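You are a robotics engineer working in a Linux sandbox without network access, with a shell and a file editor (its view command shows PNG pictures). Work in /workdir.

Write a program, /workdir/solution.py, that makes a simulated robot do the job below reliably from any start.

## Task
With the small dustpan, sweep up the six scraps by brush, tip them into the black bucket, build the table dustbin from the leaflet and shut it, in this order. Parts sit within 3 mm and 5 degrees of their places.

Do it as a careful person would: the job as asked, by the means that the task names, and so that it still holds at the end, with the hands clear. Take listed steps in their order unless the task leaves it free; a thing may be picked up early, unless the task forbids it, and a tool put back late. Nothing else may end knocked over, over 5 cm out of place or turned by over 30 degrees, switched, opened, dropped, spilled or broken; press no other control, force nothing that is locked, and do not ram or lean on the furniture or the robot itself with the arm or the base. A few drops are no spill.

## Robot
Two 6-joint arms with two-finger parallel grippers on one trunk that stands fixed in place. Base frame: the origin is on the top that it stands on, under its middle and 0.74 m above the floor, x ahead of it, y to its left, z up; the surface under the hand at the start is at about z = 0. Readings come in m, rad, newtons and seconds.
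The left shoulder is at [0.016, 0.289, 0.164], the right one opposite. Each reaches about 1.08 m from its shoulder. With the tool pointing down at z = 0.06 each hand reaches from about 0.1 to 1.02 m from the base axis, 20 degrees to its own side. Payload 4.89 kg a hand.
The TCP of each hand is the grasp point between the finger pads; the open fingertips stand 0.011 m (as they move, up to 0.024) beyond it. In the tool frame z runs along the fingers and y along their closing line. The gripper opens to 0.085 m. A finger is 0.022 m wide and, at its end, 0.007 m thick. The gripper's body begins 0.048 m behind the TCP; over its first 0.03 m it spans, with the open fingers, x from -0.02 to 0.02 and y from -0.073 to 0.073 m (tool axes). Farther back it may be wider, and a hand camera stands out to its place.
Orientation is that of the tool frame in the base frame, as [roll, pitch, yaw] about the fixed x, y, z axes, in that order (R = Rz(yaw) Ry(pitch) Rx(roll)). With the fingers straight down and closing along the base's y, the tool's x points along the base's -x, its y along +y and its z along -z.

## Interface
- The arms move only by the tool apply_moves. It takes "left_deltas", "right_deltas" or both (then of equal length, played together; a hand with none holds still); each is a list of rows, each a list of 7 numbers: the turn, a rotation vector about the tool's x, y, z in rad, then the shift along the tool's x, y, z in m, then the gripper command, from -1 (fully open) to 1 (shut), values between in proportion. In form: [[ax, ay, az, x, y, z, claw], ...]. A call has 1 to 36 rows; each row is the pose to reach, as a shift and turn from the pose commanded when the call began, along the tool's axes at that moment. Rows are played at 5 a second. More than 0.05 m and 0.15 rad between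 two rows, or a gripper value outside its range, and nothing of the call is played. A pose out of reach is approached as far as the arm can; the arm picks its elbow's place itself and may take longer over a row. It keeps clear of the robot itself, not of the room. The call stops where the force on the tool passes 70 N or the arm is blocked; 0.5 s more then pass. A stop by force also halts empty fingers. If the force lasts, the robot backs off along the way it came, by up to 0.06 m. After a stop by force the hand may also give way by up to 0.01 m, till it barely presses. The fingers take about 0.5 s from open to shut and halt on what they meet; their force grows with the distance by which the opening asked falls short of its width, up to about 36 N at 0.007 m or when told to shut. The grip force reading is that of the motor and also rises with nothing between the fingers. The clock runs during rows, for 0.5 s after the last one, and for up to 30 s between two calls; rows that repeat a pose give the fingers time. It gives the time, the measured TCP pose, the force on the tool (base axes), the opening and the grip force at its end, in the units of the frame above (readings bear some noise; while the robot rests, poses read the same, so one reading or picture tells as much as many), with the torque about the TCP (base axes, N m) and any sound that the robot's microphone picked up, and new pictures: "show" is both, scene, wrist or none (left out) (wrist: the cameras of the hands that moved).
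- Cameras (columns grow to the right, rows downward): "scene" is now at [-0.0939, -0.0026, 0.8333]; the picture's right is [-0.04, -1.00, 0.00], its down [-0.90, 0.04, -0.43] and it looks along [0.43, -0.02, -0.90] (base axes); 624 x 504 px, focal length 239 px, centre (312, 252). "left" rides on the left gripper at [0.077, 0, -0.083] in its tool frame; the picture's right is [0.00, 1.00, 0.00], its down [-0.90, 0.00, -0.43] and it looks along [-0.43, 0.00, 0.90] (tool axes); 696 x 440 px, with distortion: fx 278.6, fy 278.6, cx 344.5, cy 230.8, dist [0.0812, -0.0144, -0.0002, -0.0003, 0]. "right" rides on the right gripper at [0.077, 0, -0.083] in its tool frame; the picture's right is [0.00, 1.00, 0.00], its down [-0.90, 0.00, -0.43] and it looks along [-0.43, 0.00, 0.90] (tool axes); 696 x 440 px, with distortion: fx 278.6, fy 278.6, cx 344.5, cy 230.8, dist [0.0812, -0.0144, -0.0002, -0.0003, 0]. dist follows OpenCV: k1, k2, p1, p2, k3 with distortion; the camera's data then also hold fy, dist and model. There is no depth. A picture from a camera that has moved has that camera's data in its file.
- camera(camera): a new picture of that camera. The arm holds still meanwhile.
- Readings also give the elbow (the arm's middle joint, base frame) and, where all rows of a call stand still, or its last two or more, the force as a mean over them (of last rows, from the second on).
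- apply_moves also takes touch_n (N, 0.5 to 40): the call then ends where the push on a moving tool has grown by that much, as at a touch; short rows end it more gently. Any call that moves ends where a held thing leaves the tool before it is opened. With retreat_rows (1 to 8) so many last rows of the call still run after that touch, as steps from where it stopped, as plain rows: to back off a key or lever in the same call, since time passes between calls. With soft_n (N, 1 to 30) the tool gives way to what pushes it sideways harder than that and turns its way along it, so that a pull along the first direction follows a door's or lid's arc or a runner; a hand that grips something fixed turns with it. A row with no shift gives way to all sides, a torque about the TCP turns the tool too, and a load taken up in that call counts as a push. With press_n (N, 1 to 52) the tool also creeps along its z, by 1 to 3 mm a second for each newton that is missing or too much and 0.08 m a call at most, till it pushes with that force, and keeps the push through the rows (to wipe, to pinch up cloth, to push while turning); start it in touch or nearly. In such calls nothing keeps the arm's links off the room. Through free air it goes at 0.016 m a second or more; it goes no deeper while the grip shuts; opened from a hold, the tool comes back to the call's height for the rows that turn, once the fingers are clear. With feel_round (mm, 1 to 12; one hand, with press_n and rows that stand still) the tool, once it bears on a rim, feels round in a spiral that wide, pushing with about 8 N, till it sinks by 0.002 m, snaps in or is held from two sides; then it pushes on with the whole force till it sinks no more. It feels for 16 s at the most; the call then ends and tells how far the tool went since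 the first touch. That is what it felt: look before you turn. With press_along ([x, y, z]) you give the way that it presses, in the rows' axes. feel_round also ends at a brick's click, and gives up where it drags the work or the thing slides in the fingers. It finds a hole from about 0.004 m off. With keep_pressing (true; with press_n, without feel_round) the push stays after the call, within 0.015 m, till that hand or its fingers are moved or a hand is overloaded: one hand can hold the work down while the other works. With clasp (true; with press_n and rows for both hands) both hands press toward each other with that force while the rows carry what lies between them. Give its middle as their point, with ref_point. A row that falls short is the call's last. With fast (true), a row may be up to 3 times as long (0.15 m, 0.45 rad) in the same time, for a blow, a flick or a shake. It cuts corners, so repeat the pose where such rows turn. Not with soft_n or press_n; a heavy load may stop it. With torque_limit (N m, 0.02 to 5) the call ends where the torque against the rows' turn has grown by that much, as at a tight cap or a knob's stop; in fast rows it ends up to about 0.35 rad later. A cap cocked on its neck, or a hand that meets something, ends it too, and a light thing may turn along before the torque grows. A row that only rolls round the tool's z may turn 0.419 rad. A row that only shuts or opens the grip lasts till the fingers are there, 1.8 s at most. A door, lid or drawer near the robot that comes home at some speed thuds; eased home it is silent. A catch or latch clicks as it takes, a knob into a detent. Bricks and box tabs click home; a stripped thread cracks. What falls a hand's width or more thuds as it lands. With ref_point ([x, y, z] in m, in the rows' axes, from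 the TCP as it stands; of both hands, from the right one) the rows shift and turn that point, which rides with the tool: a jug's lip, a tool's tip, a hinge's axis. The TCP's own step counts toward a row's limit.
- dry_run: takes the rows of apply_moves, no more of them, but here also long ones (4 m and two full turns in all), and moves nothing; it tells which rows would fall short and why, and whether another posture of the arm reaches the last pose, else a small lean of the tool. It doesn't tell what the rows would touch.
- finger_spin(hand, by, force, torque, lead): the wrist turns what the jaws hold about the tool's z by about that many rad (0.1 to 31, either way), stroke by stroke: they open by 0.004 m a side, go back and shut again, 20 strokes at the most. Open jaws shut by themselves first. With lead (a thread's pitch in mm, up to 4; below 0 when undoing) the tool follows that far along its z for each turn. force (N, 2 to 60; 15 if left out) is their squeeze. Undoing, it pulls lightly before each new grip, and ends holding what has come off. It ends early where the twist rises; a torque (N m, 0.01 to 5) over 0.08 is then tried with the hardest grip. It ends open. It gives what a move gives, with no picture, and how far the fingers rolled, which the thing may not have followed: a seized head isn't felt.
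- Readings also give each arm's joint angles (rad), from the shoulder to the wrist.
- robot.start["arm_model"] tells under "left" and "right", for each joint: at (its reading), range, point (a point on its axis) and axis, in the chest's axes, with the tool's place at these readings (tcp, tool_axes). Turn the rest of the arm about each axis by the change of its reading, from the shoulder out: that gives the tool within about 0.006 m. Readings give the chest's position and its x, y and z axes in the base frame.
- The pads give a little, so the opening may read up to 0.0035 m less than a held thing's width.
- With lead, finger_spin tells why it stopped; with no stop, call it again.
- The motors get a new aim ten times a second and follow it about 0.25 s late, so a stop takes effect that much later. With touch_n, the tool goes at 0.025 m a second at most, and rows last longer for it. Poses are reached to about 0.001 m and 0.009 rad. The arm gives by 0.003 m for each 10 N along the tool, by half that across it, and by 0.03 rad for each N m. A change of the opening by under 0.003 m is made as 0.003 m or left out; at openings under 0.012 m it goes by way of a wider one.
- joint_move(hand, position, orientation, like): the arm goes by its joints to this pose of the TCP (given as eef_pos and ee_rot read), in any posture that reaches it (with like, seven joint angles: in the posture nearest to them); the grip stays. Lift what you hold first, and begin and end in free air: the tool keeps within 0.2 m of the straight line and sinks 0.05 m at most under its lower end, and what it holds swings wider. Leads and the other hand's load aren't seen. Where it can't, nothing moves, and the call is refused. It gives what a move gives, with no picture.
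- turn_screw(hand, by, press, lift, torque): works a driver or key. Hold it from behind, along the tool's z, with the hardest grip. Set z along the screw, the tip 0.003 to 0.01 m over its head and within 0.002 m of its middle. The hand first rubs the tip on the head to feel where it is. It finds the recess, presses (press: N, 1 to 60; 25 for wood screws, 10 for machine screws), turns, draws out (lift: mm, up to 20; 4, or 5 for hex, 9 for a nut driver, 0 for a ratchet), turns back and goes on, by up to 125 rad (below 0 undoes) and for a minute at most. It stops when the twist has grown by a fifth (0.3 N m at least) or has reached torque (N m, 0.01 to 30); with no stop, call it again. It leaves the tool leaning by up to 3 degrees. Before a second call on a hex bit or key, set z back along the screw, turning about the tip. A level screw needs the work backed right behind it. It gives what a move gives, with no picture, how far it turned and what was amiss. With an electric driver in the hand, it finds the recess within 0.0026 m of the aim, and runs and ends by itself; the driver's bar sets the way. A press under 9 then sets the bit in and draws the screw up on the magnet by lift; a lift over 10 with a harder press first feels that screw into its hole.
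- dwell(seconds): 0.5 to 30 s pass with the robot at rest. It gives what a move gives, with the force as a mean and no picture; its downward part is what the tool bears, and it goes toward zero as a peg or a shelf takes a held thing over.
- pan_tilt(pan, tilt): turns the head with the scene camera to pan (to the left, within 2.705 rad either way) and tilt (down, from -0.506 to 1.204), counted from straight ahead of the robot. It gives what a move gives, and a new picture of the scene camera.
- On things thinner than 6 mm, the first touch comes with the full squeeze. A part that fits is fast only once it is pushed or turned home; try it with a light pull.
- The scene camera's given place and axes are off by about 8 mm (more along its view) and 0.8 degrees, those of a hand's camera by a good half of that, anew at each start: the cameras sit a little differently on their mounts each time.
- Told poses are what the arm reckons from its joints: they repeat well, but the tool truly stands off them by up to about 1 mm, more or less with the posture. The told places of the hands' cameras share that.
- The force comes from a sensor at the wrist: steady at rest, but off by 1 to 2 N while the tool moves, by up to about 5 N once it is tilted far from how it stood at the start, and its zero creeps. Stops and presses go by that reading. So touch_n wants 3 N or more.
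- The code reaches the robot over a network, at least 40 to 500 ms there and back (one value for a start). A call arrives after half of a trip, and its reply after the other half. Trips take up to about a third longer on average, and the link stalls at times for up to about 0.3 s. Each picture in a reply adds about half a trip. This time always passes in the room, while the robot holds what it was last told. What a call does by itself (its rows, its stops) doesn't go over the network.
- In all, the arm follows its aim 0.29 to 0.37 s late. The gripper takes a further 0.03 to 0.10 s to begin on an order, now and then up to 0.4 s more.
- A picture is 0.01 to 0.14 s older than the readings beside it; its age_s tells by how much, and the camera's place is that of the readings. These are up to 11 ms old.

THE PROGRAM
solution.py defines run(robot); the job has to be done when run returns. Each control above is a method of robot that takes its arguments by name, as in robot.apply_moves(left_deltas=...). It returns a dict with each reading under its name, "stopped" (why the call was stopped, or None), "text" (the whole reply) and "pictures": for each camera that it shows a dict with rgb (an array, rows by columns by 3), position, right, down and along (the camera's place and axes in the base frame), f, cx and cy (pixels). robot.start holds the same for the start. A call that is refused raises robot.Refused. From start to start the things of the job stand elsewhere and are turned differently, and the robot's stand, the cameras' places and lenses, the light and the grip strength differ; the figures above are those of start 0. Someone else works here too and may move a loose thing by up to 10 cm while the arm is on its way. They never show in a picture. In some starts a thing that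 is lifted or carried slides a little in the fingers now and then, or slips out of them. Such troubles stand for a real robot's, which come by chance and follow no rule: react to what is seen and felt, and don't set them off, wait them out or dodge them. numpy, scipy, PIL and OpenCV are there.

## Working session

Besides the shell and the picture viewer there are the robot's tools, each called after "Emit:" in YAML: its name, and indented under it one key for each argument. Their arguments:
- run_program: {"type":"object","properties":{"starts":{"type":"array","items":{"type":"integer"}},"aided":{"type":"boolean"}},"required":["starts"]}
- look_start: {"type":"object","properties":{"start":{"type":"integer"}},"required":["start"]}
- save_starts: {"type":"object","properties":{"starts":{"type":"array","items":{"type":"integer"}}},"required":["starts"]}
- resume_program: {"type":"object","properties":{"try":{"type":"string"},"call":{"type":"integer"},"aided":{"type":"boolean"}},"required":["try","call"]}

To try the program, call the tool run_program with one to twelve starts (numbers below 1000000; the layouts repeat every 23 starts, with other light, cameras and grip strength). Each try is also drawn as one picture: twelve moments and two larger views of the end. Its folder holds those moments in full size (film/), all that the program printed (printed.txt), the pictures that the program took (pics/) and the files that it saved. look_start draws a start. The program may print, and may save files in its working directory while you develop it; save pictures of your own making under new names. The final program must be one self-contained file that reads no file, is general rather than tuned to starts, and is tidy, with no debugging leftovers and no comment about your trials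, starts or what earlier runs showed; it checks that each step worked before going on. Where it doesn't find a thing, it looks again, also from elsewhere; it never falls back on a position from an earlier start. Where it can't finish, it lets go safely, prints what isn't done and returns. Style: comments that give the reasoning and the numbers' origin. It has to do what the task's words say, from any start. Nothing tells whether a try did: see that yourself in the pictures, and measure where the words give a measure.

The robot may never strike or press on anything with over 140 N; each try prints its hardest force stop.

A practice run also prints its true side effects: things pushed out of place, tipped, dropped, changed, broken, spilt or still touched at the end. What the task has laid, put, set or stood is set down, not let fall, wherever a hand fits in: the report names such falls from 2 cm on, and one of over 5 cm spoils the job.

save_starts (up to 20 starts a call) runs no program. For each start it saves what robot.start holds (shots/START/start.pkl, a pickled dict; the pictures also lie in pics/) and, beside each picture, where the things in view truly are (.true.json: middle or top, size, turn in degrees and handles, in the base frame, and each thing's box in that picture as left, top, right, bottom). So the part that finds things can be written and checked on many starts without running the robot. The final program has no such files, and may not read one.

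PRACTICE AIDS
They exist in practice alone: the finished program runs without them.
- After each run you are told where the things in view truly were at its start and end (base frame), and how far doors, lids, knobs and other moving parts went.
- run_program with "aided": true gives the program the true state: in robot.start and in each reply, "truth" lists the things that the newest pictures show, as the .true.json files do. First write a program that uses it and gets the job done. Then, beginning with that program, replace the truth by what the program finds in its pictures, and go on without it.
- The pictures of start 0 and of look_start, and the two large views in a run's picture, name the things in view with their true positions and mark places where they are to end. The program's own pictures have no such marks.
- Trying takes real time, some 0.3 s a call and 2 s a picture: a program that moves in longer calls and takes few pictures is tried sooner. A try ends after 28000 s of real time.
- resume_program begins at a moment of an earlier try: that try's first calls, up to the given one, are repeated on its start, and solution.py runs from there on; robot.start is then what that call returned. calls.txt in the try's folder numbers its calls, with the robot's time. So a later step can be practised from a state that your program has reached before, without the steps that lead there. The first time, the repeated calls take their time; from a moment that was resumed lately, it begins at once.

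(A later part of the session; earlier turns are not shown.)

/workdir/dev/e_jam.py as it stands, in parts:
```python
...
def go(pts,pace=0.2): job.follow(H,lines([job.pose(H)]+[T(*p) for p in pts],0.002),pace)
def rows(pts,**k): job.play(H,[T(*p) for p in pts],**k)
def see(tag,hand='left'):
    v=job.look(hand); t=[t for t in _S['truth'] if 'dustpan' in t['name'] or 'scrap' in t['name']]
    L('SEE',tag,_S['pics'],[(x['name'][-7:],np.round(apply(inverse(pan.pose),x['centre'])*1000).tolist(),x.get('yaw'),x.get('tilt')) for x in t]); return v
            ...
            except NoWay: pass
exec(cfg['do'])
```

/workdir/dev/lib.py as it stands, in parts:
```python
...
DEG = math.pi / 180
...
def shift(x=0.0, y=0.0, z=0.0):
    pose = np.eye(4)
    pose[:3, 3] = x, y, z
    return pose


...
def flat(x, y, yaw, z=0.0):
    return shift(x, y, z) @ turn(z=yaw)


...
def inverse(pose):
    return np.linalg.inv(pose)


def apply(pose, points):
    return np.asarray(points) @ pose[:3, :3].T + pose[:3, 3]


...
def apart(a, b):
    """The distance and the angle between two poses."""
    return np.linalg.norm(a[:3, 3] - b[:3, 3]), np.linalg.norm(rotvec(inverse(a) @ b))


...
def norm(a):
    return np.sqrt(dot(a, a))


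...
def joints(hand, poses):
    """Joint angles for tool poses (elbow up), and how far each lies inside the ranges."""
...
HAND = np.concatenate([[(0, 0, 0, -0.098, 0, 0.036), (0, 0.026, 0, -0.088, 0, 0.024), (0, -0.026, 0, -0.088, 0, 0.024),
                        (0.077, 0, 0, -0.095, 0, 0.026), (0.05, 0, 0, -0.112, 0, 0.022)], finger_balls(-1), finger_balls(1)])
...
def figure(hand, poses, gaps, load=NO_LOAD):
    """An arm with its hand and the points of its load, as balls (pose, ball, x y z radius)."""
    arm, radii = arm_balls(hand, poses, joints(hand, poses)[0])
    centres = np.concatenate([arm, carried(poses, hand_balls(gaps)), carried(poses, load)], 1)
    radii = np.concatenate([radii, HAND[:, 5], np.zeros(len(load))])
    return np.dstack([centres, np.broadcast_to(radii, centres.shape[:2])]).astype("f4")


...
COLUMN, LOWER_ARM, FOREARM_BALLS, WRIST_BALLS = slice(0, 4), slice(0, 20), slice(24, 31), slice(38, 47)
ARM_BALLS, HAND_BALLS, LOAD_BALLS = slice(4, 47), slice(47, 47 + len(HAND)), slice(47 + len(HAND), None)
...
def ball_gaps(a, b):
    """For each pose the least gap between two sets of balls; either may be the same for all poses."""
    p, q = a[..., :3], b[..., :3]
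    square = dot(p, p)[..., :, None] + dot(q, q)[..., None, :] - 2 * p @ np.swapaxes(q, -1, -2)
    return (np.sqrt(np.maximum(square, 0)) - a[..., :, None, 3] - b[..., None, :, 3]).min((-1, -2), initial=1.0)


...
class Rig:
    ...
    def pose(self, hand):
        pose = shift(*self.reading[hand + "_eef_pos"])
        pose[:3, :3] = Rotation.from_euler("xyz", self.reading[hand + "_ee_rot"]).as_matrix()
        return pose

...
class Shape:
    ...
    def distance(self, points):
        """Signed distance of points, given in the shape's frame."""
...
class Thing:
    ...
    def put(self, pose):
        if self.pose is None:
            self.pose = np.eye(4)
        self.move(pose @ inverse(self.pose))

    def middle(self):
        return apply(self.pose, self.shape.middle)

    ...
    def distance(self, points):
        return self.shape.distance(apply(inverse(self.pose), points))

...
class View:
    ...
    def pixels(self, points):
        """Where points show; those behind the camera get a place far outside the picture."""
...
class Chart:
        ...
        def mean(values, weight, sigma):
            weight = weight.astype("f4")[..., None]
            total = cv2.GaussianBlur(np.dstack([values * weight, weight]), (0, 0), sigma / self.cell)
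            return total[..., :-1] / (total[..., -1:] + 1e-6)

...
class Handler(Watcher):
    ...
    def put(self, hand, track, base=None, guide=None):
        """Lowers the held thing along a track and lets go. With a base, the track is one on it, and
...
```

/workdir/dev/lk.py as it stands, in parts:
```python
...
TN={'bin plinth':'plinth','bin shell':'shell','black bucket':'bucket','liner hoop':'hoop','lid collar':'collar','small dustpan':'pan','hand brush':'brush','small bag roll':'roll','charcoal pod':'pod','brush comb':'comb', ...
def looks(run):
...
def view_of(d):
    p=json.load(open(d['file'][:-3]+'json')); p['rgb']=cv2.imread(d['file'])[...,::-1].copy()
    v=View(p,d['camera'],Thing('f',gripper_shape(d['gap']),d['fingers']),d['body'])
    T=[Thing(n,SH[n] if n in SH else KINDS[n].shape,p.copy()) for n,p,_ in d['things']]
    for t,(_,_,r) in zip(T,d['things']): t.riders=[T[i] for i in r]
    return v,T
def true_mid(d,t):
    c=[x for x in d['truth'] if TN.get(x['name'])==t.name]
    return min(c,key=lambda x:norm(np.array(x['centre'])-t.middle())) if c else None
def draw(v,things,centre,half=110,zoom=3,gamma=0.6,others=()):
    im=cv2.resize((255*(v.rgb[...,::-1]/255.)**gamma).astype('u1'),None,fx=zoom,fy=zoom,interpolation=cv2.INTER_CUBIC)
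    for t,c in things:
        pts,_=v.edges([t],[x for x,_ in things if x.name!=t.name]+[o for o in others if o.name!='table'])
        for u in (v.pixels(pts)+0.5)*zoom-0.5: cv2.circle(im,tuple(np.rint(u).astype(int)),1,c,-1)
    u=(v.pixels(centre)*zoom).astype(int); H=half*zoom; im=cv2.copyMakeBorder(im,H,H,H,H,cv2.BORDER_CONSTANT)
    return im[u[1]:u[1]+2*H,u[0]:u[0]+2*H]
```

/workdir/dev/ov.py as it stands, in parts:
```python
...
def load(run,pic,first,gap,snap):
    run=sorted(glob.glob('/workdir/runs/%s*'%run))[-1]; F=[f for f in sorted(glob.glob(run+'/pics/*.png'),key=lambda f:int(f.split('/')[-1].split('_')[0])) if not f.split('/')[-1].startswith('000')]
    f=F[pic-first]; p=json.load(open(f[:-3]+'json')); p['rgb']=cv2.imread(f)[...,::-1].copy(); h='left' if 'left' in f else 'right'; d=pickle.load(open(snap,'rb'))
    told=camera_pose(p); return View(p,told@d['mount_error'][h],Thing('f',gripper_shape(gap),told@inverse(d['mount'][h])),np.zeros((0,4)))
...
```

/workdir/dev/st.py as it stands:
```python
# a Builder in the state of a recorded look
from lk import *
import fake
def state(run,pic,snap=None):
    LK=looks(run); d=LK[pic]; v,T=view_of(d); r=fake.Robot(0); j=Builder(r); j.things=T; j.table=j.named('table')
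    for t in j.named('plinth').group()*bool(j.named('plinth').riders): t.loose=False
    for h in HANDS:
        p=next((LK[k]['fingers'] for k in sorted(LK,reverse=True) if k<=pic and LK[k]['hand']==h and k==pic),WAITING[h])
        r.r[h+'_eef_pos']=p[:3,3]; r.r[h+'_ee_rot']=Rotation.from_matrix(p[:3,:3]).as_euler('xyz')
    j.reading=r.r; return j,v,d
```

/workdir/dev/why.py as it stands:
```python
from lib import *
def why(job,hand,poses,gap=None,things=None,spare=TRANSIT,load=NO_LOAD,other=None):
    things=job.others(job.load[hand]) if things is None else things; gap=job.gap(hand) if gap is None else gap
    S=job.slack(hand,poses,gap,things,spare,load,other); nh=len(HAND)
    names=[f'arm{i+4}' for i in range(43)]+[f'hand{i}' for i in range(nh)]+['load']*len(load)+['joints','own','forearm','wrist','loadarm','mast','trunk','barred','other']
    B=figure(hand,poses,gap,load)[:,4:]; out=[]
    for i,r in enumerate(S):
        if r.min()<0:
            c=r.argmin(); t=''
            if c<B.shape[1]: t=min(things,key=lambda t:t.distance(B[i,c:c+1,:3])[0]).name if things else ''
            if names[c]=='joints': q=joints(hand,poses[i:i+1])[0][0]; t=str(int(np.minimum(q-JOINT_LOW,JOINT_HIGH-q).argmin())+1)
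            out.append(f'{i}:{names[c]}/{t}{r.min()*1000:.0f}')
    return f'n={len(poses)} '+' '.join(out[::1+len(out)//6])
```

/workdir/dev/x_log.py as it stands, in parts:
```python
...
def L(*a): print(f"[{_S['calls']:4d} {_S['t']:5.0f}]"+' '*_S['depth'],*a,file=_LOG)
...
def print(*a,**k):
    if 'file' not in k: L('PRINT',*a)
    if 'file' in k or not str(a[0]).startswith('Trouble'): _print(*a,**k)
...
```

```bash
cd /workdir && W=220 ./lg 050_start0; cat dev/crop.py; ls runs/050_start0/pics
```

```text
[ 52 0] brush in pan frame (0.4 -114.4 35.3 y0 t0.3)
[ 54 2058] feel right True left [-0.2 0.6 -4.9] F [-0. -0. 1.]
[ 54 2058] dz -6.575154854777943e-05
[ 58 2064] side -80 65 0.18
[ 59 2064] SEE 0 16 [('dustpan', [0.0, 84.0, 20.0], 90.0, 0)]
[ 61 2067] SEE a 17 [('dustpan', [0.0, 84.0, 20.0], 90.0, 0)]
[ 63 2069] SEE b 18 [('dustpan', [0.0, 88.0, 20.0], 89.0, 0)]
[ 65 2070] SEE c 19 [('dustpan', [1.0, 94.0, 20.0], 89.0, 0)]
[ 67 2072] SEE d 20 [('dustpan', [2.0, 103.0, 20.0], 88.0, 0)]
# crop.py RUN size x y z pic... : crops round a world point
import sys,glob,cv2,numpy as np
sys.path.insert(0,'/workdir/dev')
from lk import *
run=sys.argv[1]; S=float(sys.argv[2]); L=looks(run); ims=[]
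for a in sys.argv[3:]:
    n,*p=a.split(','); v=view_of(L[int(n)])[0]
    if p: pt=np.array(list(map(float,p))+[0])[:3]/1000
    c=v.pixels(pt); r=S/norm(v.camera[:3,3]-pt)*280/2
    M=np.array([[150/r,0,150-c[0]*150/r],[0,150/r,150-c[1]*150/r]])
    im=cv2.warpAffine(v.rgb[...,::-1].copy(),M,(300,300),flags=cv2.INTER_CUBIC); cv2.putText(im,n,(3,14),0,0.5,(0,255,255),1); ims.append(im)
ims+=[0*ims[0]]*(-len(ims)%4 if len(ims)>4 else 0)
cv2.imwrite('/workdir/pics/t.png',np.vstack([np.hstack(ims[i:i+4]) for i in range(0,len(ims),4)]))
859_right.json
859_right.png
866_left.json
866_left.png
868_left.json
868_left.png
870_left.json
870_left.png
872_left.json
872_left.png
874_left.json
874_left.png
```

```bash
cd /workdir && python3 dev/crop.py 050_start0 0.09 16,262,-150,8 17,248,-150,8 18 20
```

```text
(no output)
```

View /workdir/pics/t.png

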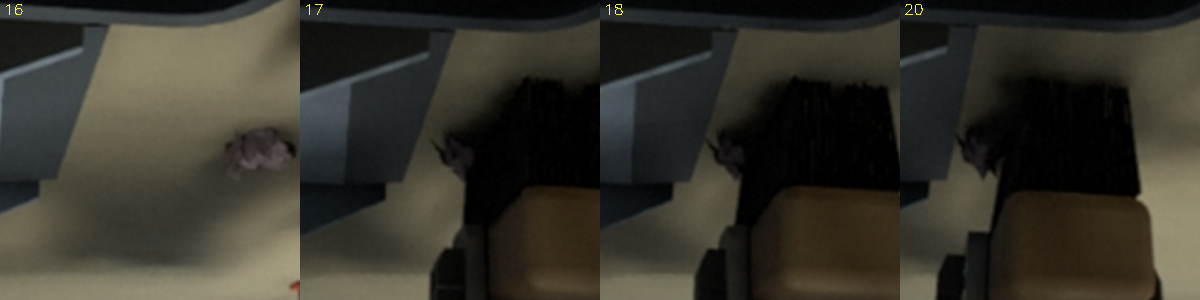

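```bash
cd /workdir && cat > dev/do.py <<'E'
import json,sys
c=json.load(open('/workdir/dev/cfg.json')); c['resume']['do']=sys.argv[1]; json.dump(c,open('/workdir/dev/cfg.json','w'))
E
python3 dev/do.py "side(); go([(0,-32,.5)]); go([(0,-24,5)],.1); see('a'); go([(0,-16,9)],.1); see('b'); go([(0,-6,9)],.1); see('c'); go([(0,-20,9),(0,-20,.5),(0,-17,.5),(0,5,4),(0,42,4),(0,30,6),(0,30,60)]); see('d')"
```

```text
(no output)
```

Emit:
resume_program:
  try: "046_start0"
  call: 798
  aided: true

```text
start 0: the program ran to its end; ended at 2078 s after 15 calls; force stops 0; side effects: desk brush is still touched; desk brush/tuft1 is still touched; picture: runs/051_start0/film.png
truly, at the start (base frame, m): small dustpan middle [0.251, -0.421, 0.02], turned 37.0 degrees; black bucket middle [0.264, 0.343, 0.057], turned -178.0 degrees; bin plinth middle [0.195, -0.018, 0.011], turned -175.0 degrees; small bag roll middle [0.338, 0.001, 0.013], turned -141.0 degrees; small bag roll middle [0.451, -0.056, 0.013], turned 103.0 degrees; charcoal pod middle [0.357, 0.184, 0.012], turned 12.0 degrees; liner hoop middle [0.444, 0.058, 0.006], turned -84.0 degrees; bin shell middle [0.146, 0.156, 0.069], turned 50.0 degrees; lid collar middle [0.502, 0.404, 0.018], turned 39.0 degrees; brush comb middle [0.453, -0.117, 0.011], turned 1.0 degrees; brush hook middle [0.458, -0.225, 0.012], turned 180.0 degrees; label clip middle [0.443, -0.381, 0.009], turned -169.0 degrees; hand brush middle [0.435, -0.292, 0.042], turned -10.0 degrees; bristles middle [0.433, -0.301, 0.015], turned to -0.0 degrees (shut -45.0, open 45.0); bristles middle [0.436, -0.284, 0.015], turned to -0.0 degrees (shut -45.0, open 45.0); leaflet middle [0.625, 0.004, 0.133], turned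 -91.0 degrees
truly, at the end (base frame, m): small dustpan middle [0.092, -0.143, 0.02], turned 84.0 degrees; black bucket middle [0.528, -0.469, 0.057], turned 46.0 degrees; bin plinth middle [0.195, -0.018, 0.011], turned -175.0 degrees; small bag roll middle [0.338, 0.001, 0.013], turned -141.0 degrees; small bag roll middle [0.451, -0.056, 0.013], turned 103.0 degrees; charcoal pod middle [0.357, 0.184, 0.012], turned 12.0 degrees; liner hoop middle [0.444, 0.058, 0.006], turned -84.0 degrees; bin shell middle [0.146, 0.156, 0.069], turned 50.0 degrees; lid collar middle [0.502, 0.404, 0.018], turned 39.0 degrees; brush comb middle [0.453, -0.117, 0.011], turned 1.0 degrees; brush hook middle [0.458, -0.225, 0.012], turned 180.0 degrees; label clip middle [0.443, -0.381, 0.009], turned -169.0 degrees; hand brush middle [0.206, -0.151, 0.102], turned 90.0 degrees; bristles middle [0.199, -0.153, 0.075], turned to -3.7 degrees (shut -45.0, open 45.0); bristles middle [0.215, -0.153, 0.076], turned to -0.0 degrees (shut -45.0, open 45.0); paper crumb middle [0.186, -0.157, 0.007], turned 93.0 degrees
truly, parts that move: bristles turns from -45 (shut) to 45 (open) degrees: -0 at the start, -0 to -0 on the way, -0 at the end; bristles turns from -45 (shut) to 45 (open) degrees: -0 at the start, -0 to -0 on the way, -0 at the end; bristles turns from -45 (shut) to 45 (open) degrees: -0 at the start, -0 to -0 on the way, -0 at the end; bristles turns from -45 (shut) to 45 (open) degrees: 0 at the start, 0 to 0 on the way, 0 at the end; bristles turns from -45 (shut) to 45 (open) degrees: -0 at the start, -0 to -0 on the way, -0 at the end; bristles turns from -45 (shut) to 45 (open) degrees: 0 at the start, 0 to 0 on the way, 0 at the end; bristles turns from -45 (shut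) to 45 (open) degrees: 0.1 at the start, 0.1 to 0.1 on the way, 0.1 at the end; bristles turns from -45 (shut) to 45 (open) degrees: 0.2 at the start, 0.2 to 0.2 on the way, 0.2 at the end
```

```bash
cd /workdir && W=220 ./lg | grep SEE; python3 dev/crop.py 051_start0 0.09 16,240,-150,8 17 18 19
```

```text
[ 61 2069] SEE a 16 [('dustpan', [0.0, 89.0, 20.0], 89.0, 0)]
[ 63 2071] SEE b 17 [('dustpan', [1.0, 95.0, 20.0], 89.0, 0)]
[ 65 2073] SEE c 18 [('dustpan', [2.0, 105.0, 20.0], 88.0, 0)]
[ 67 2078] SEE d 19 [('dustpan', [6.0, 145.0, 20.0], 84.0, 0)]
```

View /workdir/pics/t.png

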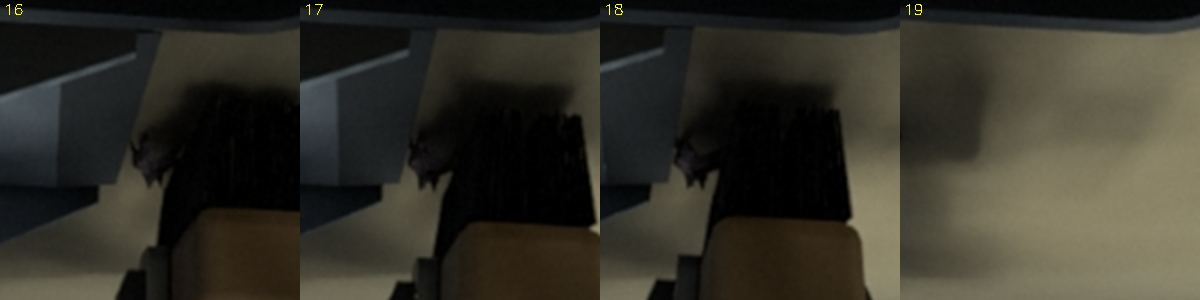

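```bash
cd /workdir && python3 - <<'E'
s=open('dev/e_jam.py').read()
s=s.replace("exec(cfg['do'])","""def upd(tag):
    see(tag); t=[t for t in _S['truth'] if 'dustpan' in t['name']][0]; b=pan.pose.copy()
    pan.put(flat(*t['centre'][:2],t['yaw']*DEG)@shift(y=-0.084)); m=apart(b,pan.pose)[0]; L('MOVED',tag,round(m*1000)); return m
def lean_pts(pts,lean): return [(x,y-14*math.cos(lean*DEG)+14,z+14*abs(math.sin(lean*DEG)),lean) for x,y,z in pts]
def wiggle(): go([(0,-40,.5)]); go([(a,y,.5) for a,y in zip([-10,10,-10,10,0],[-32,-28,-24,-20,-16])],0.15)
def slide(): go([(-18,-42,.5)]); go([(-18,-33,.5),(18,-16,.5)],0.15)
def twist(): go([(0,-42,.5)]); go([(0,-42,.5,0,35),(0,-34,.5,0,35),(0,-20,.5,0,35)],0.2)
def lean(a): go([(0,-50,3)]); go(lean_pts([(0,-50,.5),(0,-16,.5)],a),0.3)
def fast(): go([(0,-70,.5)]); rows([(0,-40,.5),(0,-5,2.5),(0,10,4),(0,10,4)])
def back(): go([(0,-50,2)])
exec(cfg['do'])""")
open('dev/e_jam.py','w').write(s)
E
python3 dev/do.py "
side(); go([(0,-28,.5)]); upd('base'); back()
for tag,f in [('slide',slide),('wiggle',wiggle),('lean+',lambda:lean(25)),('fast',fast)]:
    f(); m=upd(tag)
    if m<0.003: break
    back()
"
```

```text
(no output)
```

Emit:
resume_program:
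  try: "046_start0"
  call: 798
  aided: true

```text
start 0: the program ran to its end; ended at 2089 s after 20 calls; force stops 0; side effects: desk brush is still touched; picture: runs/052_start0/film.png
truly, at the start (base frame, m): small dustpan middle [0.251, -0.421, 0.02], turned 37.0 degrees; black bucket middle [0.264, 0.343, 0.057], turned -178.0 degrees; bin plinth middle [0.195, -0.018, 0.011], turned -175.0 degrees; small bag roll middle [0.338, 0.001, 0.013], turned -141.0 degrees; small bag roll middle [0.451, -0.056, 0.013], turned 103.0 degrees; charcoal pod middle [0.357, 0.184, 0.012], turned 12.0 degrees; liner hoop middle [0.444, 0.058, 0.006], turned -84.0 degrees; bin shell middle [0.146, 0.156, 0.069], turned 50.0 degrees; lid collar middle [0.502, 0.404, 0.018], turned 39.0 degrees; brush comb middle [0.453, -0.117, 0.011], turned 1.0 degrees; brush hook middle [0.458, -0.225, 0.012], turned 180.0 degrees; label clip middle [0.443, -0.381, 0.009], turned -169.0 degrees; hand brush middle [0.435, -0.292, 0.042], turned -10.0 degrees; bristles middle [0.433, -0.301, 0.015], turned to -0.0 degrees (shut -45.0, open 45.0); bristles middle [0.436, -0.284, 0.015], turned to -0.0 degrees (shut -45.0, open 45.0); leaflet middle [0.625, 0.004, 0.133], turned -91.0 degrees
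truly, at the end (base frame, m): small dustpan middle [0.134, -0.147, 0.02], turned 92.0 degrees; black bucket middle [0.528, -0.469, 0.057], turned 46.0 degrees; bin plinth middle [0.195, -0.018, 0.011], turned -175.0 degrees; small bag roll middle [0.451, -0.056, 0.013], turned 103.0 degrees; charcoal pod middle [0.357, 0.184, 0.012], turned 12.0 degrees; liner hoop middle [0.444, 0.058, 0.006], turned -84.0 degrees; bin shell middle [0.144, 0.156, 0.069], turned 50.0 degrees; lid collar middle [0.502, 0.404, 0.018], turned 39.0 degrees; brush comb middle [0.453, -0.117, 0.011], turned 1.0 degrees; brush hook middle [0.458, -0.225, 0.012], turned 180.0 degrees; label clip middle [0.443, -0.381, 0.009], turned -169.0 degrees; hand brush middle [0.251, -0.144, 0.045], turned 92.0 degrees; bristles middle [0.247, -0.144, 0.018], turned to -0.1 degrees (shut -45.0, open 45.0); bristles middle [0.232, -0.145, 0.025], turned to -0.0 degrees (shut -45.0, open 45.0); paper crumb middle [0.213, -0.144, 0.003], turned 63.0 degrees; leaflet middle [0.625, 0.004, 0.133], turned -91.0 degrees
truly, parts that move: bristles turns from -45 (shut) to 45 (open) degrees: -0 at the start, -0 to -0 on the way, -0 at the end; bristles turns from -45 (shut) to 45 (open) degrees: -0 at the start, -0 to -0 on the way, -0 at the end; bristles turns from -45 (shut) to 45 (open) degrees: -0 at the start, -0 to -0 on the way, -0 at the end; bristles turns from -45 (shut) to 45 (open) degrees: 0 at the start, 0 to 0 on the way, 0 at the end; bristles turns from -45 (shut) to 45 (open) degrees: -0 at the start, -0 to -0 on the way, -0 at the end; bristles turns from -45 (shut) to 45 (open) degrees: 0 at the start, 0 to 0 on the way, 0 at the end; bristles turns from -45 (shut) to 45 (open) degrees: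 0.1 at the start, 0.1 to 0.1 on the way, 0.1 at the end; bristles turns from -45 (shut) to 45 (open) degrees: 0.2 at the start, 0.2 to 0.2 on the way, 0.2 at the end
```

```bash
cd /workdir && W=220 ./lg | grep -v SEE | tail -8; python3 dev/crop.py 052_start0 0.12 16,220,-150,8 17 18 19 20 2>&1 | tail -1
```

```text
[ 52 0] brush in pan frame (0.4 -114.4 35.3 y0 t0.3)
[ 54 2058] feel right True left [-0.5 -0. -4.9] F [-1. -0. 2.]
[ 54 2058] dz -6.575154854777943e-05
[ 58 2064] side -80 65 0.18
[ 60 2068] MOVED base 1
[ 64 2074] MOVED slide 15
[ 68 2082] MOVED wiggle 4
[ 72 2089] MOVED lean+ 0
KeyError: 20
```

```bash
cd /workdir && python3 dev/crop.py 052_start0 0.08 16,238,-150,8 17,225,-148,8 18,220,-148,8 19; grep -h -A6 '"paper crumb"' shots/*/pics/*right*.true.json 2>/dev/null | head -3; python3 - <<'E'
import sys; sys.path.insert(0,'dev')
from lk import *
seen={}
import glob
for r in ['048_start7','048_start9','048_start10','048_start8']:
    for d in looks(r).values():
        for t in d['truth']:
            if t['name'] not in TN and t['name'] not in ('bristles','leaflet','table bin lid'): seen.setdefault((t['name'],tuple(t.get('size',()))),t)
for k,t in seen.items(): print({a:b for a,b in t.items() if a!='box'})
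E
```

```text
{'name': 'foil crumb', 'centre': [0.337, -0.331, 0.005], 'size': [0.022, 0.017, 0.012], 'yaw': -14.0, 'tilt': 3, 'foot_top_z': [-0.001, 0.012]}
{'name': 'paper crumb', 'centre': [0.354, -0.228, 0.007], 'size': [0.023, 0.018, 0.013], 'yaw': 39.0, 'tilt': 0, 'foot_top_z': [0.0, 0.013]}
{'name': 'torn wrapper corner', 'centre': [0.387, -0.289, 0.006], 'size': [0.024, 0.017, 0.012], 'yaw': 92.0, 'tilt': 0, 'foot_top_z': [0.0, 0.012]}
{'name': 'milk sweet wrapper', 'centre': [0.315, -0.273, 0.007], 'size': [0.025, 0.017, 0.013], 'yaw': -67.0, 'tilt': 0, 'foot_top_z': [0.0, 0.013]}
{'name': 'toffee wrapper', 'centre': [0.253, -0.252, 0.006], 'size': [0.024, 0.018, 0.014], 'yaw': -172.0, 'tilt': 15, 'foot_top_z': [-0.004, 0.017]}
{'name': 'paper crumb', 'centre': [0.27, -0.324, 0.007], 'size': [0.022, 0.019, 0.014], 'yaw': -120.0, 'tilt': 1, 'foot_top_z': [0.0, 0.014]}
```

View /workdir/pics/t.png

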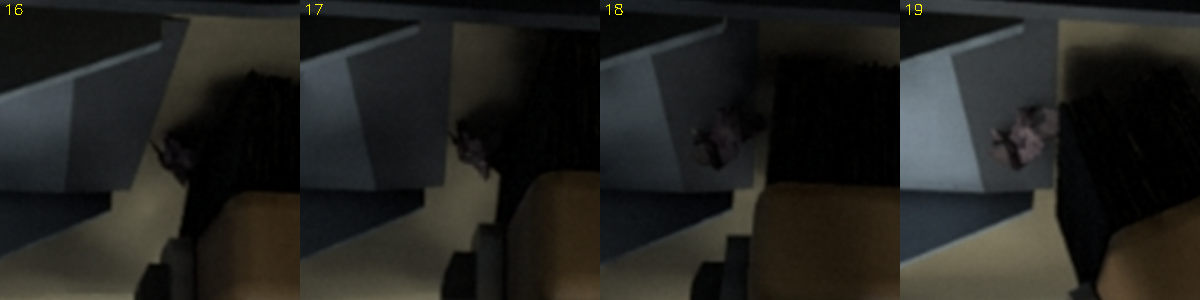

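```bash
cd /workdir && python3 dev/do.py "
side(); go([(0,-28,.5)]); upd('base'); back()
def f1(): go([(0,-70,.5)]); rows([(0,-50,.5),(0,-20,.5),(0,-14,1),(0,-14,1)])
def f2(): go([(0,-75,.5)]); rows([(0,-60,.5),(0,-14,.5),(0,-14,.5),(0,-14,.5)])
def w2(): go([(0,-40,.5)]); rows([(a,y,.5) for a,y in zip([-7,7]*6,np.linspace(-34,-16,12))]+[(0,-16,.5)]*2)
for tag,f in [('f1',f1),('f2',f2),('w2',w2)]:
    f(); m=upd(tag)
    if m<0.003: break
    back()
"
```

```text
(no output)
```

Emit:
resume_program:
  try: "046_start0"
  call: 798
  aided: true

```text
start 0: the program ran to its end; ended at 2073 s after 12 calls; force stops 0; side effects: desk brush is still touched; picture: runs/053_start0/film.png
truly, at the start (base frame, m): small dustpan middle [0.251, -0.421, 0.02], turned 37.0 degrees; black bucket middle [0.264, 0.343, 0.057], turned -178.0 degrees; bin plinth middle [0.195, -0.018, 0.011], turned -175.0 degrees; small bag roll middle [0.338, 0.001, 0.013], turned -141.0 degrees; small bag roll middle [0.451, -0.056, 0.013], turned 103.0 degrees; charcoal pod middle [0.357, 0.184, 0.012], turned 12.0 degrees; liner hoop middle [0.444, 0.058, 0.006], turned -84.0 degrees; bin shell middle [0.146, 0.156, 0.069], turned 50.0 degrees; lid collar middle [0.502, 0.404, 0.018], turned 39.0 degrees; brush comb middle [0.453, -0.117, 0.011], turned 1.0 degrees; brush hook middle [0.458, -0.225, 0.012], turned 180.0 degrees; label clip middle [0.443, -0.381, 0.009], turned -169.0 degrees; hand brush middle [0.435, -0.292, 0.042], turned -10.0 degrees; bristles middle [0.433, -0.301, 0.015], turned to -0.0 degrees (shut -45.0, open 45.0); bristles middle [0.436, -0.284, 0.015], turned to -0.0 degrees (shut -45.0, open 45.0); leaflet middle [0.625, 0.004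, 0.133], turned -91.0 degrees
truly, at the end (base frame, m): small dustpan middle [0.151, -0.149, 0.02], turned 90.0 degrees; black bucket middle [0.528, -0.469, 0.057], turned 46.0 degrees; bin plinth middle [0.195, -0.018, 0.011], turned -175.0 degrees; small bag roll middle [0.451, -0.056, 0.013], turned 103.0 degrees; charcoal pod middle [0.357, 0.184, 0.012], turned 12.0 degrees; liner hoop middle [0.444, 0.058, 0.006], turned -84.0 degrees; bin shell middle [0.146, 0.156, 0.069], turned 50.0 degrees; lid collar middle [0.502, 0.404, 0.018], turned 39.0 degrees; brush comb middle [0.453, -0.117, 0.011], turned 1.0 degrees; brush hook middle [0.458, -0.225, 0.012], turned 180.0 degrees; label clip middle [0.443, -0.381, 0.009], turned -169.0 degrees; hand brush middle [0.249, -0.15, 0.043], turned 91.0 degrees; bristles middle [0.241, -0.15, 0.016], turned to -0.2 degrees (shut -45.0, open 45.0); bristles middle [0.258, -0.15, 0.016], turned to -0.2 degrees (shut -45.0, open 45.0); paper crumb middle [0.228, -0.156, 0.008], turned 93.0 degrees; leaflet middle [0.625, 0.004, 0.133], turned -91.0 degrees
truly, parts that move: bristles turns from -45 (shut) to 45 (open) degrees: -0 at the start, -0 to -0 on the way, -0 at the end; bristles turns from -45 (shut) to 45 (open) degrees: -0 at the start, -0 to -0 on the way, -0 at the end; bristles turns from -45 (shut) to 45 (open) degrees: -0 at the start, -0 to -0 on the way, -0 at the end; bristles turns from -45 (shut) to 45 (open) degrees: 0 at the start, 0 to 0 on the way, 0 at the end; bristles turns from -45 (shut) to 45 (open) degrees: -0 at the start, -0 to -0 on the way, -0 at the end; bristles turns from -45 (shut) to 45 (open) degrees: 0 at the start, 0 to 0 on the way, 0 at the end; bristles turns from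 -45 (shut) to 45 (open) degrees: 0.1 at the start, 0.1 to 0.1 on the way, 0.1 at the end; bristles turns from -45 (shut) to 45 (open) degrees: 0.2 at the start, 0.2 to 0.2 on the way, 0.2 at the end
```

```bash
cd /workdir && W=220 ./lg | grep MOVED; python3 dev/crop.py 053_start0 0.1 16,238,-150,8 17,225,-148,8 $(./lg | grep -c SEE | awk '{for(i=18;i<16+$1;i++) printf "%d,210,-148,8 ", i}')
```

```text
[ 60 2068] MOVED base 2
[ 64 2073] MOVED f1 0
```

View /workdir/pics/t.png

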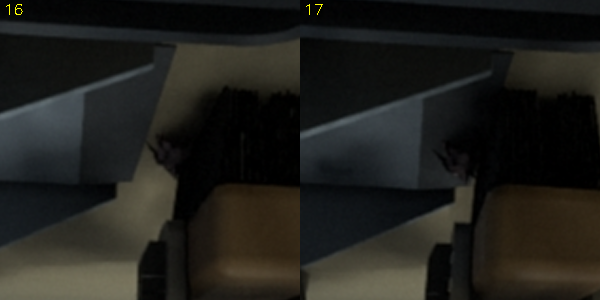

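```bash
cd /workdir && for s in 1 6 8 9; do W=175 ./lg 048_start$s | grep -A4 "pick collar" | grep -v "RAISE\|lose\|--" | head -7; echo; done
```

```text
[ 327 585] pick collar <left w15 c0.94 at[62. 24. 35.] lean0>
[ 332 593] fu collar pic58 0.45/576 d[ 0.3 -0.1 0. ] 0.2deg (430.3 446.0 -0.0 y-164 t0.0) | T [-1. 0. 0.] y-164.0 t0
[ 334 597] feel left True left [ -1.1 -0.4 -16.1] F [-1. 0. 2.]
[ 347 619] pick collar <left w15 c1.01 at[62. 24. 35.] lean0>
[ 351 628] fu collar pic62 0.44/576 d[ 0.3 -0.9 0. ] 0.2deg (430.4 446.4 0.0 y-165 t0.0) | T [-1. 0. 0.] y-164.0 t0
[ 353 633] feel left True left [ -0.2 -0.5 -16.1] F [1. 1. 2.]
[ 367 655] pick collar <left w15 c1.01 at[62. 24. 35.] lean0>

[ 248 443] pick collar <left w15 c0.71 at[ -0. -52. 35.] lean0>
[ 253 450] fu collar pic44 0.46/510 d[1.6 3. 0. ] 0.2deg (496.7 518.3 -0.0 y64 t0.0) | T [-0. 0. 0.] y64.0 t0
[ 255 452] fu collar pic45 0.41/513 d[-0. -0. 0.] 0.1deg (496.6 518.3 -0.0 y64 t0.0) | T [-0. 0. 0.] y64.0 t0
[ 257 457] feel left True left [-0.3 -0. -3.5] F [0. 0. 1.]
[ 272 482] pick collar <left w15 c0.77 at[ -0. -52. 35.] lean0>
[ 277 495] fu collar pic49 0.46/513 d[0.6 1.5 0. ] 0.3deg (497.1 519.9 -0.0 y64 t0.0) | T [-1. -1. 0.] y64.0 t0
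[ 279 500] feel left True left [-0.1 -0.3 -3.4] F [0. 0. 1.]

[ 344 652] pick collar <left w15 c1.03 at[-62. 24. 35.] lean0>
[ 349 660] fu collar pic62 0.44/569 d[-0.6 0.2 0. ] 0.3deg (579.1 339.0 -0.0 y-80 t0.0) | T [-0. 0. -0.] y-81.0 t0
[ 351 665] feel left True left [ -0.6 -0. -15.6] F [-1. -0. 1.]
[ 365 687] pick collar <left w15 c1.14 at[-62. -24. 35.] lean0>
[ 370 697] fu collar pic66 0.44/522 d[-1.5 0.1 0. ] 0.2deg (578.0 339.0 -0.0 y-81 t0.0) | T [ 1. 0. -0.] y-81.0 t0
[ 375 708] hold collar pic67 0.48/339 0.56/320 d[-0.1 0. 1.3] r[-1.3 -1.3 -0.2] (578.4 339.8 24.2 y-80 t1.9) | T [-0. -0. 2.] y-81.0 t1
[ 375 708] put left to(201.6 -50.5 141.3 y-54 t0.0) plinth hoop

[ 363 737] pick collar <left w15 c1.04 at[-62. 24. 35.] lean0>
[ 368 748] fu collar pic65 0.44/573 d[-1.1 -0.2 0. ] 0.2deg (518.7 284.4 0.0 y51 t0.0) | T [ 1. -0. -0.] y51.0 t0
[ 370 753] feel left True left [ -0.1 0.1 -16. ] F [ 1. -1. 0.]
[ 384 775] pick collar <left w15 c1.19 at[-62. 0. 35.] lean0>
[ 389 789] fu collar pic69 0.43/576 d[ 0.9 -1.3 0. ] 0.2deg (519.9 283.2 0.0 y51 t0.0) | T [-0. 1. -0.] y51.0 t0
[ 391 795] feel left True left [-0.8 0.3 -3.9] F [ 1. -1. -0.]
[ 405 817] pick collar <left w15 c1.23 at[-62. -24. 40.] lean0>
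```

```bash
cd /workdir && r(){ W=${4:-150} ./lg 048_start$1 | awk -F'[][ ]+' -v a=$2 -v b=$3 '$2>=a && $2<=b' | grep -v "RAISE\|\] lose\|\] find" | sed 's/^\[ *\([0-9]*\) *[0-9]*\]/\1/'; echo; }; declare -f r > dev/r.sh; r 3 118 175; r 7 105 118; r 9 100 128
```

```text
122 fu roll pic24 0.69/148 d[-0. -0.9 0. ] 0.9deg (397.3 90.9 -0.0 y10 t0.0) | T [ 1. -1. 0.] y-171.0 t0
127 hold roll pic25 0.54/138 0.69/143 SLID d[ 2.6 1.4 -2.4] r[-1.2 3.3 0.8] (399.9 91.6 27.8 y9 t3.1) | T [-2. -1. -2.] y-171.0 t1
127 put left to(299.8 -38.6 12.0 y-90 t0.0) plinth
133 hold roll pic26 0.56/142 0.69/141 d[ 0.4 0.1 -0. ] r[-0.3 0. 0. ] (300.4 -37.4 47.9 y-90 t0.4) | T [ 2. 1. -3.] y91.0 t4
133 fu plinth pic26 0.63/406 d[-1.1 0.9 0.8] 0.1deg (298.6 0.6 0.8 y-90 t0.0) | T [ 0. -1. -1.] y90.0 t0
136 feel left True left [-0.2 0.8 -6.6] F [0. 0. 1.]
140 fu plinth pic27 0.71/555 d[ 0.5 1. -0.3] 0.5deg (299.1 1.7 0.5 y-90 t0.0) | T [ 1. -1. -1.] y90.0 t0
140 fu roll pic27 0.68/149 d[ 0.4 -0.4 -0. ] 0.6deg (298.9 -38.1 12.8 y-90 t0.6) | T [ 1. 2. -1.] y90.0 t3
140 seat roll 0.01
140 pick roll <left w60 c0.72 at[ 0. 0. 33.] lean0>
146 fu roll pic28 0.66/149 d[-0.4 -1. 0. ] 0.5deg (325.8 274.6 -0.0 y10 t0.0) | T [ 0. -1. 0.] y-170.0 t0
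148 feel left True left [ -0.4 -0.2 -10.6] F [ 0. -0. 0.]
149 PRINT Trouble: the fingers met something on their way to the roll.
162 locate roll 0.61 (325.7 275.6 0.0 y9 t0.0) | T [ 0. -2. 0.] y-170.0 t0
162 pick roll <left w60 c0.77 at[ 0. 0. 33.] lean0>
167 fu roll pic32 0.67/148 d[ 0. -1. 0.] 1.0deg (325.8 274.6 0.0 y10 t0.0) | T [ 0. -1. 0.] y-170.0 t0
169 feel left True left [ 0.2 0.2 -10.7] F [ 1. 0. -0.]
170 PRINT Trouble: the fingers met something on their way to the roll.

105 fu plinth pic22 0.48/543 d[-0.7 1.2 0. ] 0.1deg (239.3 -98.8 0.0 y-90 t0.0) | T [ 1. -1. -0.] y90.0 t0
105 ==== 3 lay the rolls in (real 256s)
105 seat roll 0.01
105 pick roll <right w60 c0.52 at[ 0. 0. 33.] lean0>
110 fu roll pic23 0.58/150 d[ 1.6 -0.8 0. ] 0.4deg (332.1 -395.2 0.0 y4 t0.0) | T [-1. 0. 0.] y4.0 t0
115 PRINT Trouble: the fingers did not close as they should on the roll.

103 hold roll pic22 0.60/141 0.60/142 d[ 1. 0.1 -0. ] r[ 0.5 0.2 -0. ] (517.8 -330.9 24.7 y59 t0.4) | T [ 1. 1. -1.] y59.0 t5
103 put right to(188.0 -95.3 12.0 y-110 t0.0) plinth
109 hold roll pic23 0.41/142 0.66/145 SLID d[0.1 0.1 3.5] r[0.2 0. 1. ] (187.6 -96.1 43.6 y-111 t0.6) | T [-0. -1. -0.] y-110.0 t6
109 fu plinth pic23 0.70/473 d[-0.6 -1.4 -2.1] 0.1deg (200.2 -60.6 -2.1 y-110 t0.0) | T [-0. 1. 2.] y-110.0 t0
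112 feel right True left [-0.6 -0.1 -6.5] F [0. 0. 1.]
116 fu plinth pic24 0.71/555 d[-0.3 -0.3 -0.1] 0.2deg (199.9 -60.9 -2.2 y-109 t0.0) | T [0. 1. 2.] y-109.0 t0
116 fu roll pic24 0.65/149 d[-0.3 -2.1 0. ] 0.9deg (186.9 -98.7 9.9 y-110 t0.9) | T [-0. 1. 2.] y-109.0 t6
116 seat roll 0.01
116 pick roll <right w60 c0.53 at[ 0. 0. 33.] lean0>
121 fu roll pic25 0.58/150 d[0.6 0.1 0. ] 0.6deg (332.7 -178.0 0.0 y76 t0.0) | T [-1. -0. 0.] y-105.0 t0
126 PRINT Trouble: the fingers did not close as they should on the roll.
```

```bash
cd /workdir && grep -h -B0 "grip " runs/048_start7/log.txt | head -4; grep -h "grip " runs/048_start9/log.txt | head -5; for s in 1 2 3 4 6 8 10 11 12; do grep -A8 "pick roll" runs/048_start$s/log.txt | grep "grip " | awk '{printf "%s ", $NF}'; done; echo; sed -n '144,149p' runs/048_start3/calls.txt | cut -c1-250; python3 - <<'E'
import sys; sys.path.insert(0,'dev')
from lk import *
ims=[]
for run,pic in (('048_start3',28),('048_start3',32),('048_start7',23),('048_start9',25)):
    d=looks(run)[pic]; v,T=view_of(d); t=min([t for t in T if t.name=='roll'],key=lambda t:norm(t.middle()-d['fingers'][:3,3]))
    print(round(d['gap']*1000,1),true_mid(d,t)['size'])
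    ims.append(draw(v,[(t,(0,0,255)),(v.fingers[0],(0,255,0))],t.middle(),half=100,zoom=2))
cv2.imwrite('pics/t.png',np.hstack(ims))
E
```

```text
[  93   196]   grip right 48.4
--
[ 113   238]   grip right 0.0
--
[  80   161]   grip right 48.2
[ 101   197]   grip right 60.1
[ 124   241]   grip right 0.0
[ 147   281]   grip right 60.5
[ 169   322]   grip right 28.1
60.0 60.5 60.5 60.1 60.0 60.0 60.1 60.1 59.8 59.8 60.0 60.0 60.0 60.3 60.1 60.1 60.1 60.1 
144 290.1 s apply_moves
145 291.9 s apply_moves
146 292.1 s camera
147 294.3 s apply_moves
148 297.0 s apply_moves
149 300.1 s apply_moves
72.1 [0.025, 0.06, 0.025]
72.1 [0.025, 0.06, 0.025]
72.0 [0.025, 0.06, 0.025]
72.0 [0.025, 0.06, 0.025]
```

View /workdir/pics/t.png

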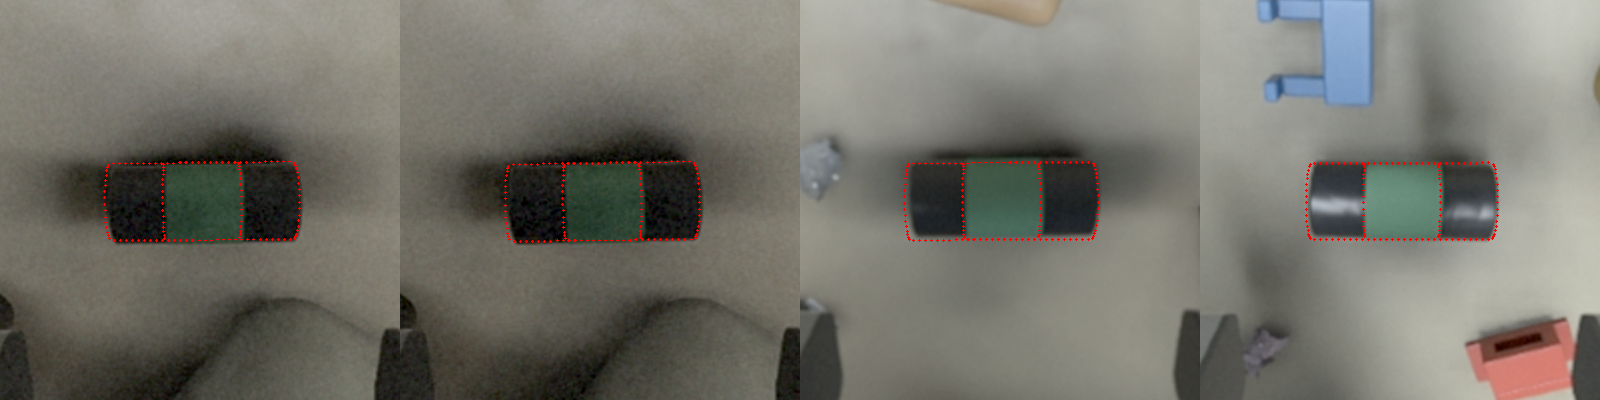

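```bash
cd /workdir && . dev/r.sh; r 7 115 130 | grep locate; r 9 126 141 | grep locate; r 3 170 190 | grep pick; r 4 250 256 230; r 10 372 380 230; python3 - <<'E'
import sys; sys.path.insert(0,'dev')
from st import *
from why import why
j,v,d=state('048_start3',28); H='left'
g=d['fingers']@shift(z=0.07-0.0106); B=figure(H,g[None],0.072)[0]
print(g[:3,3].round(3),np.round(g[:3,0],2),joints(H,g[None])[0].round(2))
for t in j.things:
    D=t.distance(B[:,:3])-B[:,3]
    if D.min()<0.02 and t.name!='table': print(t.name,D.argmin()-47,(D.min()*1000).round(1),t.middle().round(3),true_mid(d,t) and true_mid(d,t)['centre'])
print('own',ball_gaps(B[HAND_BALLS],B[LOWER_ARM]))
E
```

```text
128 locate roll 0.48 (241.6 -342.3 0.0 y72 t0.0) | T [0. 0. 0.] y70.0 t88
139 locate roll 0.54 (405.0 -201.2 0.0 y96 t0.0) | T [-0. 0. 0.] y-85.0 t60
183 pick roll <left w60 c0.95 at[ 0. 0. 33.] lean0>
253 hold bucket pic45 0.39/131 0.73/136 SLID d[ 0.3 -6.6 5.4] r[5.8 0.3 0.2] (313.5 42.8 168.7 y90 t5.5) | T [ 0. 1. -0.] y-90.0 t6
253 fu plinth pic45 NOT 0.43/369 d[-0. -0. 0.] 0.0deg (322.9 42.4 -1.1 y-90 t0.0) | T [-1. -1. 1.] y-90.0 t0
253 fu plinth pic45 0.43/369 d[-0.5 -3. 0. ] 0.1deg (322.4 39.4 -1.1 y-91 t0.0) | T [-0. 2. 1.] y-90.0 t0
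254 STOPPED stopped in row 5 (left hand): the arm was blocked (forearm on something outside); the commanded pose is now the measured one
254 PRINT Trouble: the left hand stopped in row 5 (left hand): the arm was blocked (forearm on something outside); the commanded pose is now the measured one.

379 STOPPED stopped in row 9 (right hand): the arm was blocked (forearm on something outside); the commanded pose is now the measured one
379 PRINT Trouble: the right hand stopped in row 9 (right hand): the arm was blocked (forearm on something outside); the commanded pose is now the measured one.
379 inspect hook

[0.324 0.277 0.045] [0.99 0.17 0.  ] [[ 0.04 -0.22  2.63  2.41  1.58 -2.94]]
shell -1 14.0 [0.211 0.22  0.069] [0.211, 0.218, 0.069]
roll 31 6.7 [0.326 0.276 0.013] [0.326, 0.274, 0.013]
own 0.17438243
```

```bash
cd /workdir && ls runs/052_start0/film/ | head -20 | tr '\n' ' '; python3 - <<'E'
import sys; sys.path.insert(0,'dev')
from st import *
# pictures in which the other hand is seen from near by
best=[]
for run in ['048_start1','048_start7','048_start9','048_start10','048_start12','046_start0']:
    for k,d in looks(run).items():
        B=d['body'][-len(HAND):]; c=B[0,:3]; loc=apply(inverse(d['camera']),c)
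        if loc[2]>0.05 and abs(loc[0]/loc[2])<0.8 and abs(loc[1]/loc[2])<0.45:
            z=B[:1,:3][0]-B[5:,:3].mean(0); ray=c-d['camera'][:3,3]; ydir=B[1,:3]-B[2,:3]
            best.append((norm(loc)-0.25*abs(ydir@ray)/norm(ydir)/norm(ray),run,k))
best.sort(); ims=[]
for _,run,k in best[:3]:
    d=looks(run)[k]; v,T=view_of(d); im=(255*(v.rgb[...,::-1]/255.)**0.5).astype('u1').copy()
    for b in np.concatenate([d['body'][-len(HAND)-6:-len(HAND)+5]]):
        u=v.pixels(b[:3].astype(float)); cv2.circle(im,tuple(u.astype(int)),int(280*b[3]/apply(inverse(v.camera),b[:3])[2]),(0,0,255),1)
    ims.append(im[:,80:600]); print(run,k)
cv2.imwrite('pics/t.png',np.hstack(ims))
E
```

```text
00_2053s.png 01_2053s.png 02_2053s.png 03_2053s.png 04_2053s.png 05_2053s.png 06_2089s.png 07_2089s.png 08_2089s.png 09_2089s.png 10_2089s.png 11_2089s.png Traceback (most recent call last):
  File "<stdin>", line 17, in <module>
    return _nx.concatenate(arrs, 1, dtype=dtype, casting=casting)
           ~~~~~~~~~~~~~~~^^^^^^^^^^^^^^^^^^^^^^^^^^^^^^^^^^^^^^^
ValueError: need at least one array to concatenate
```

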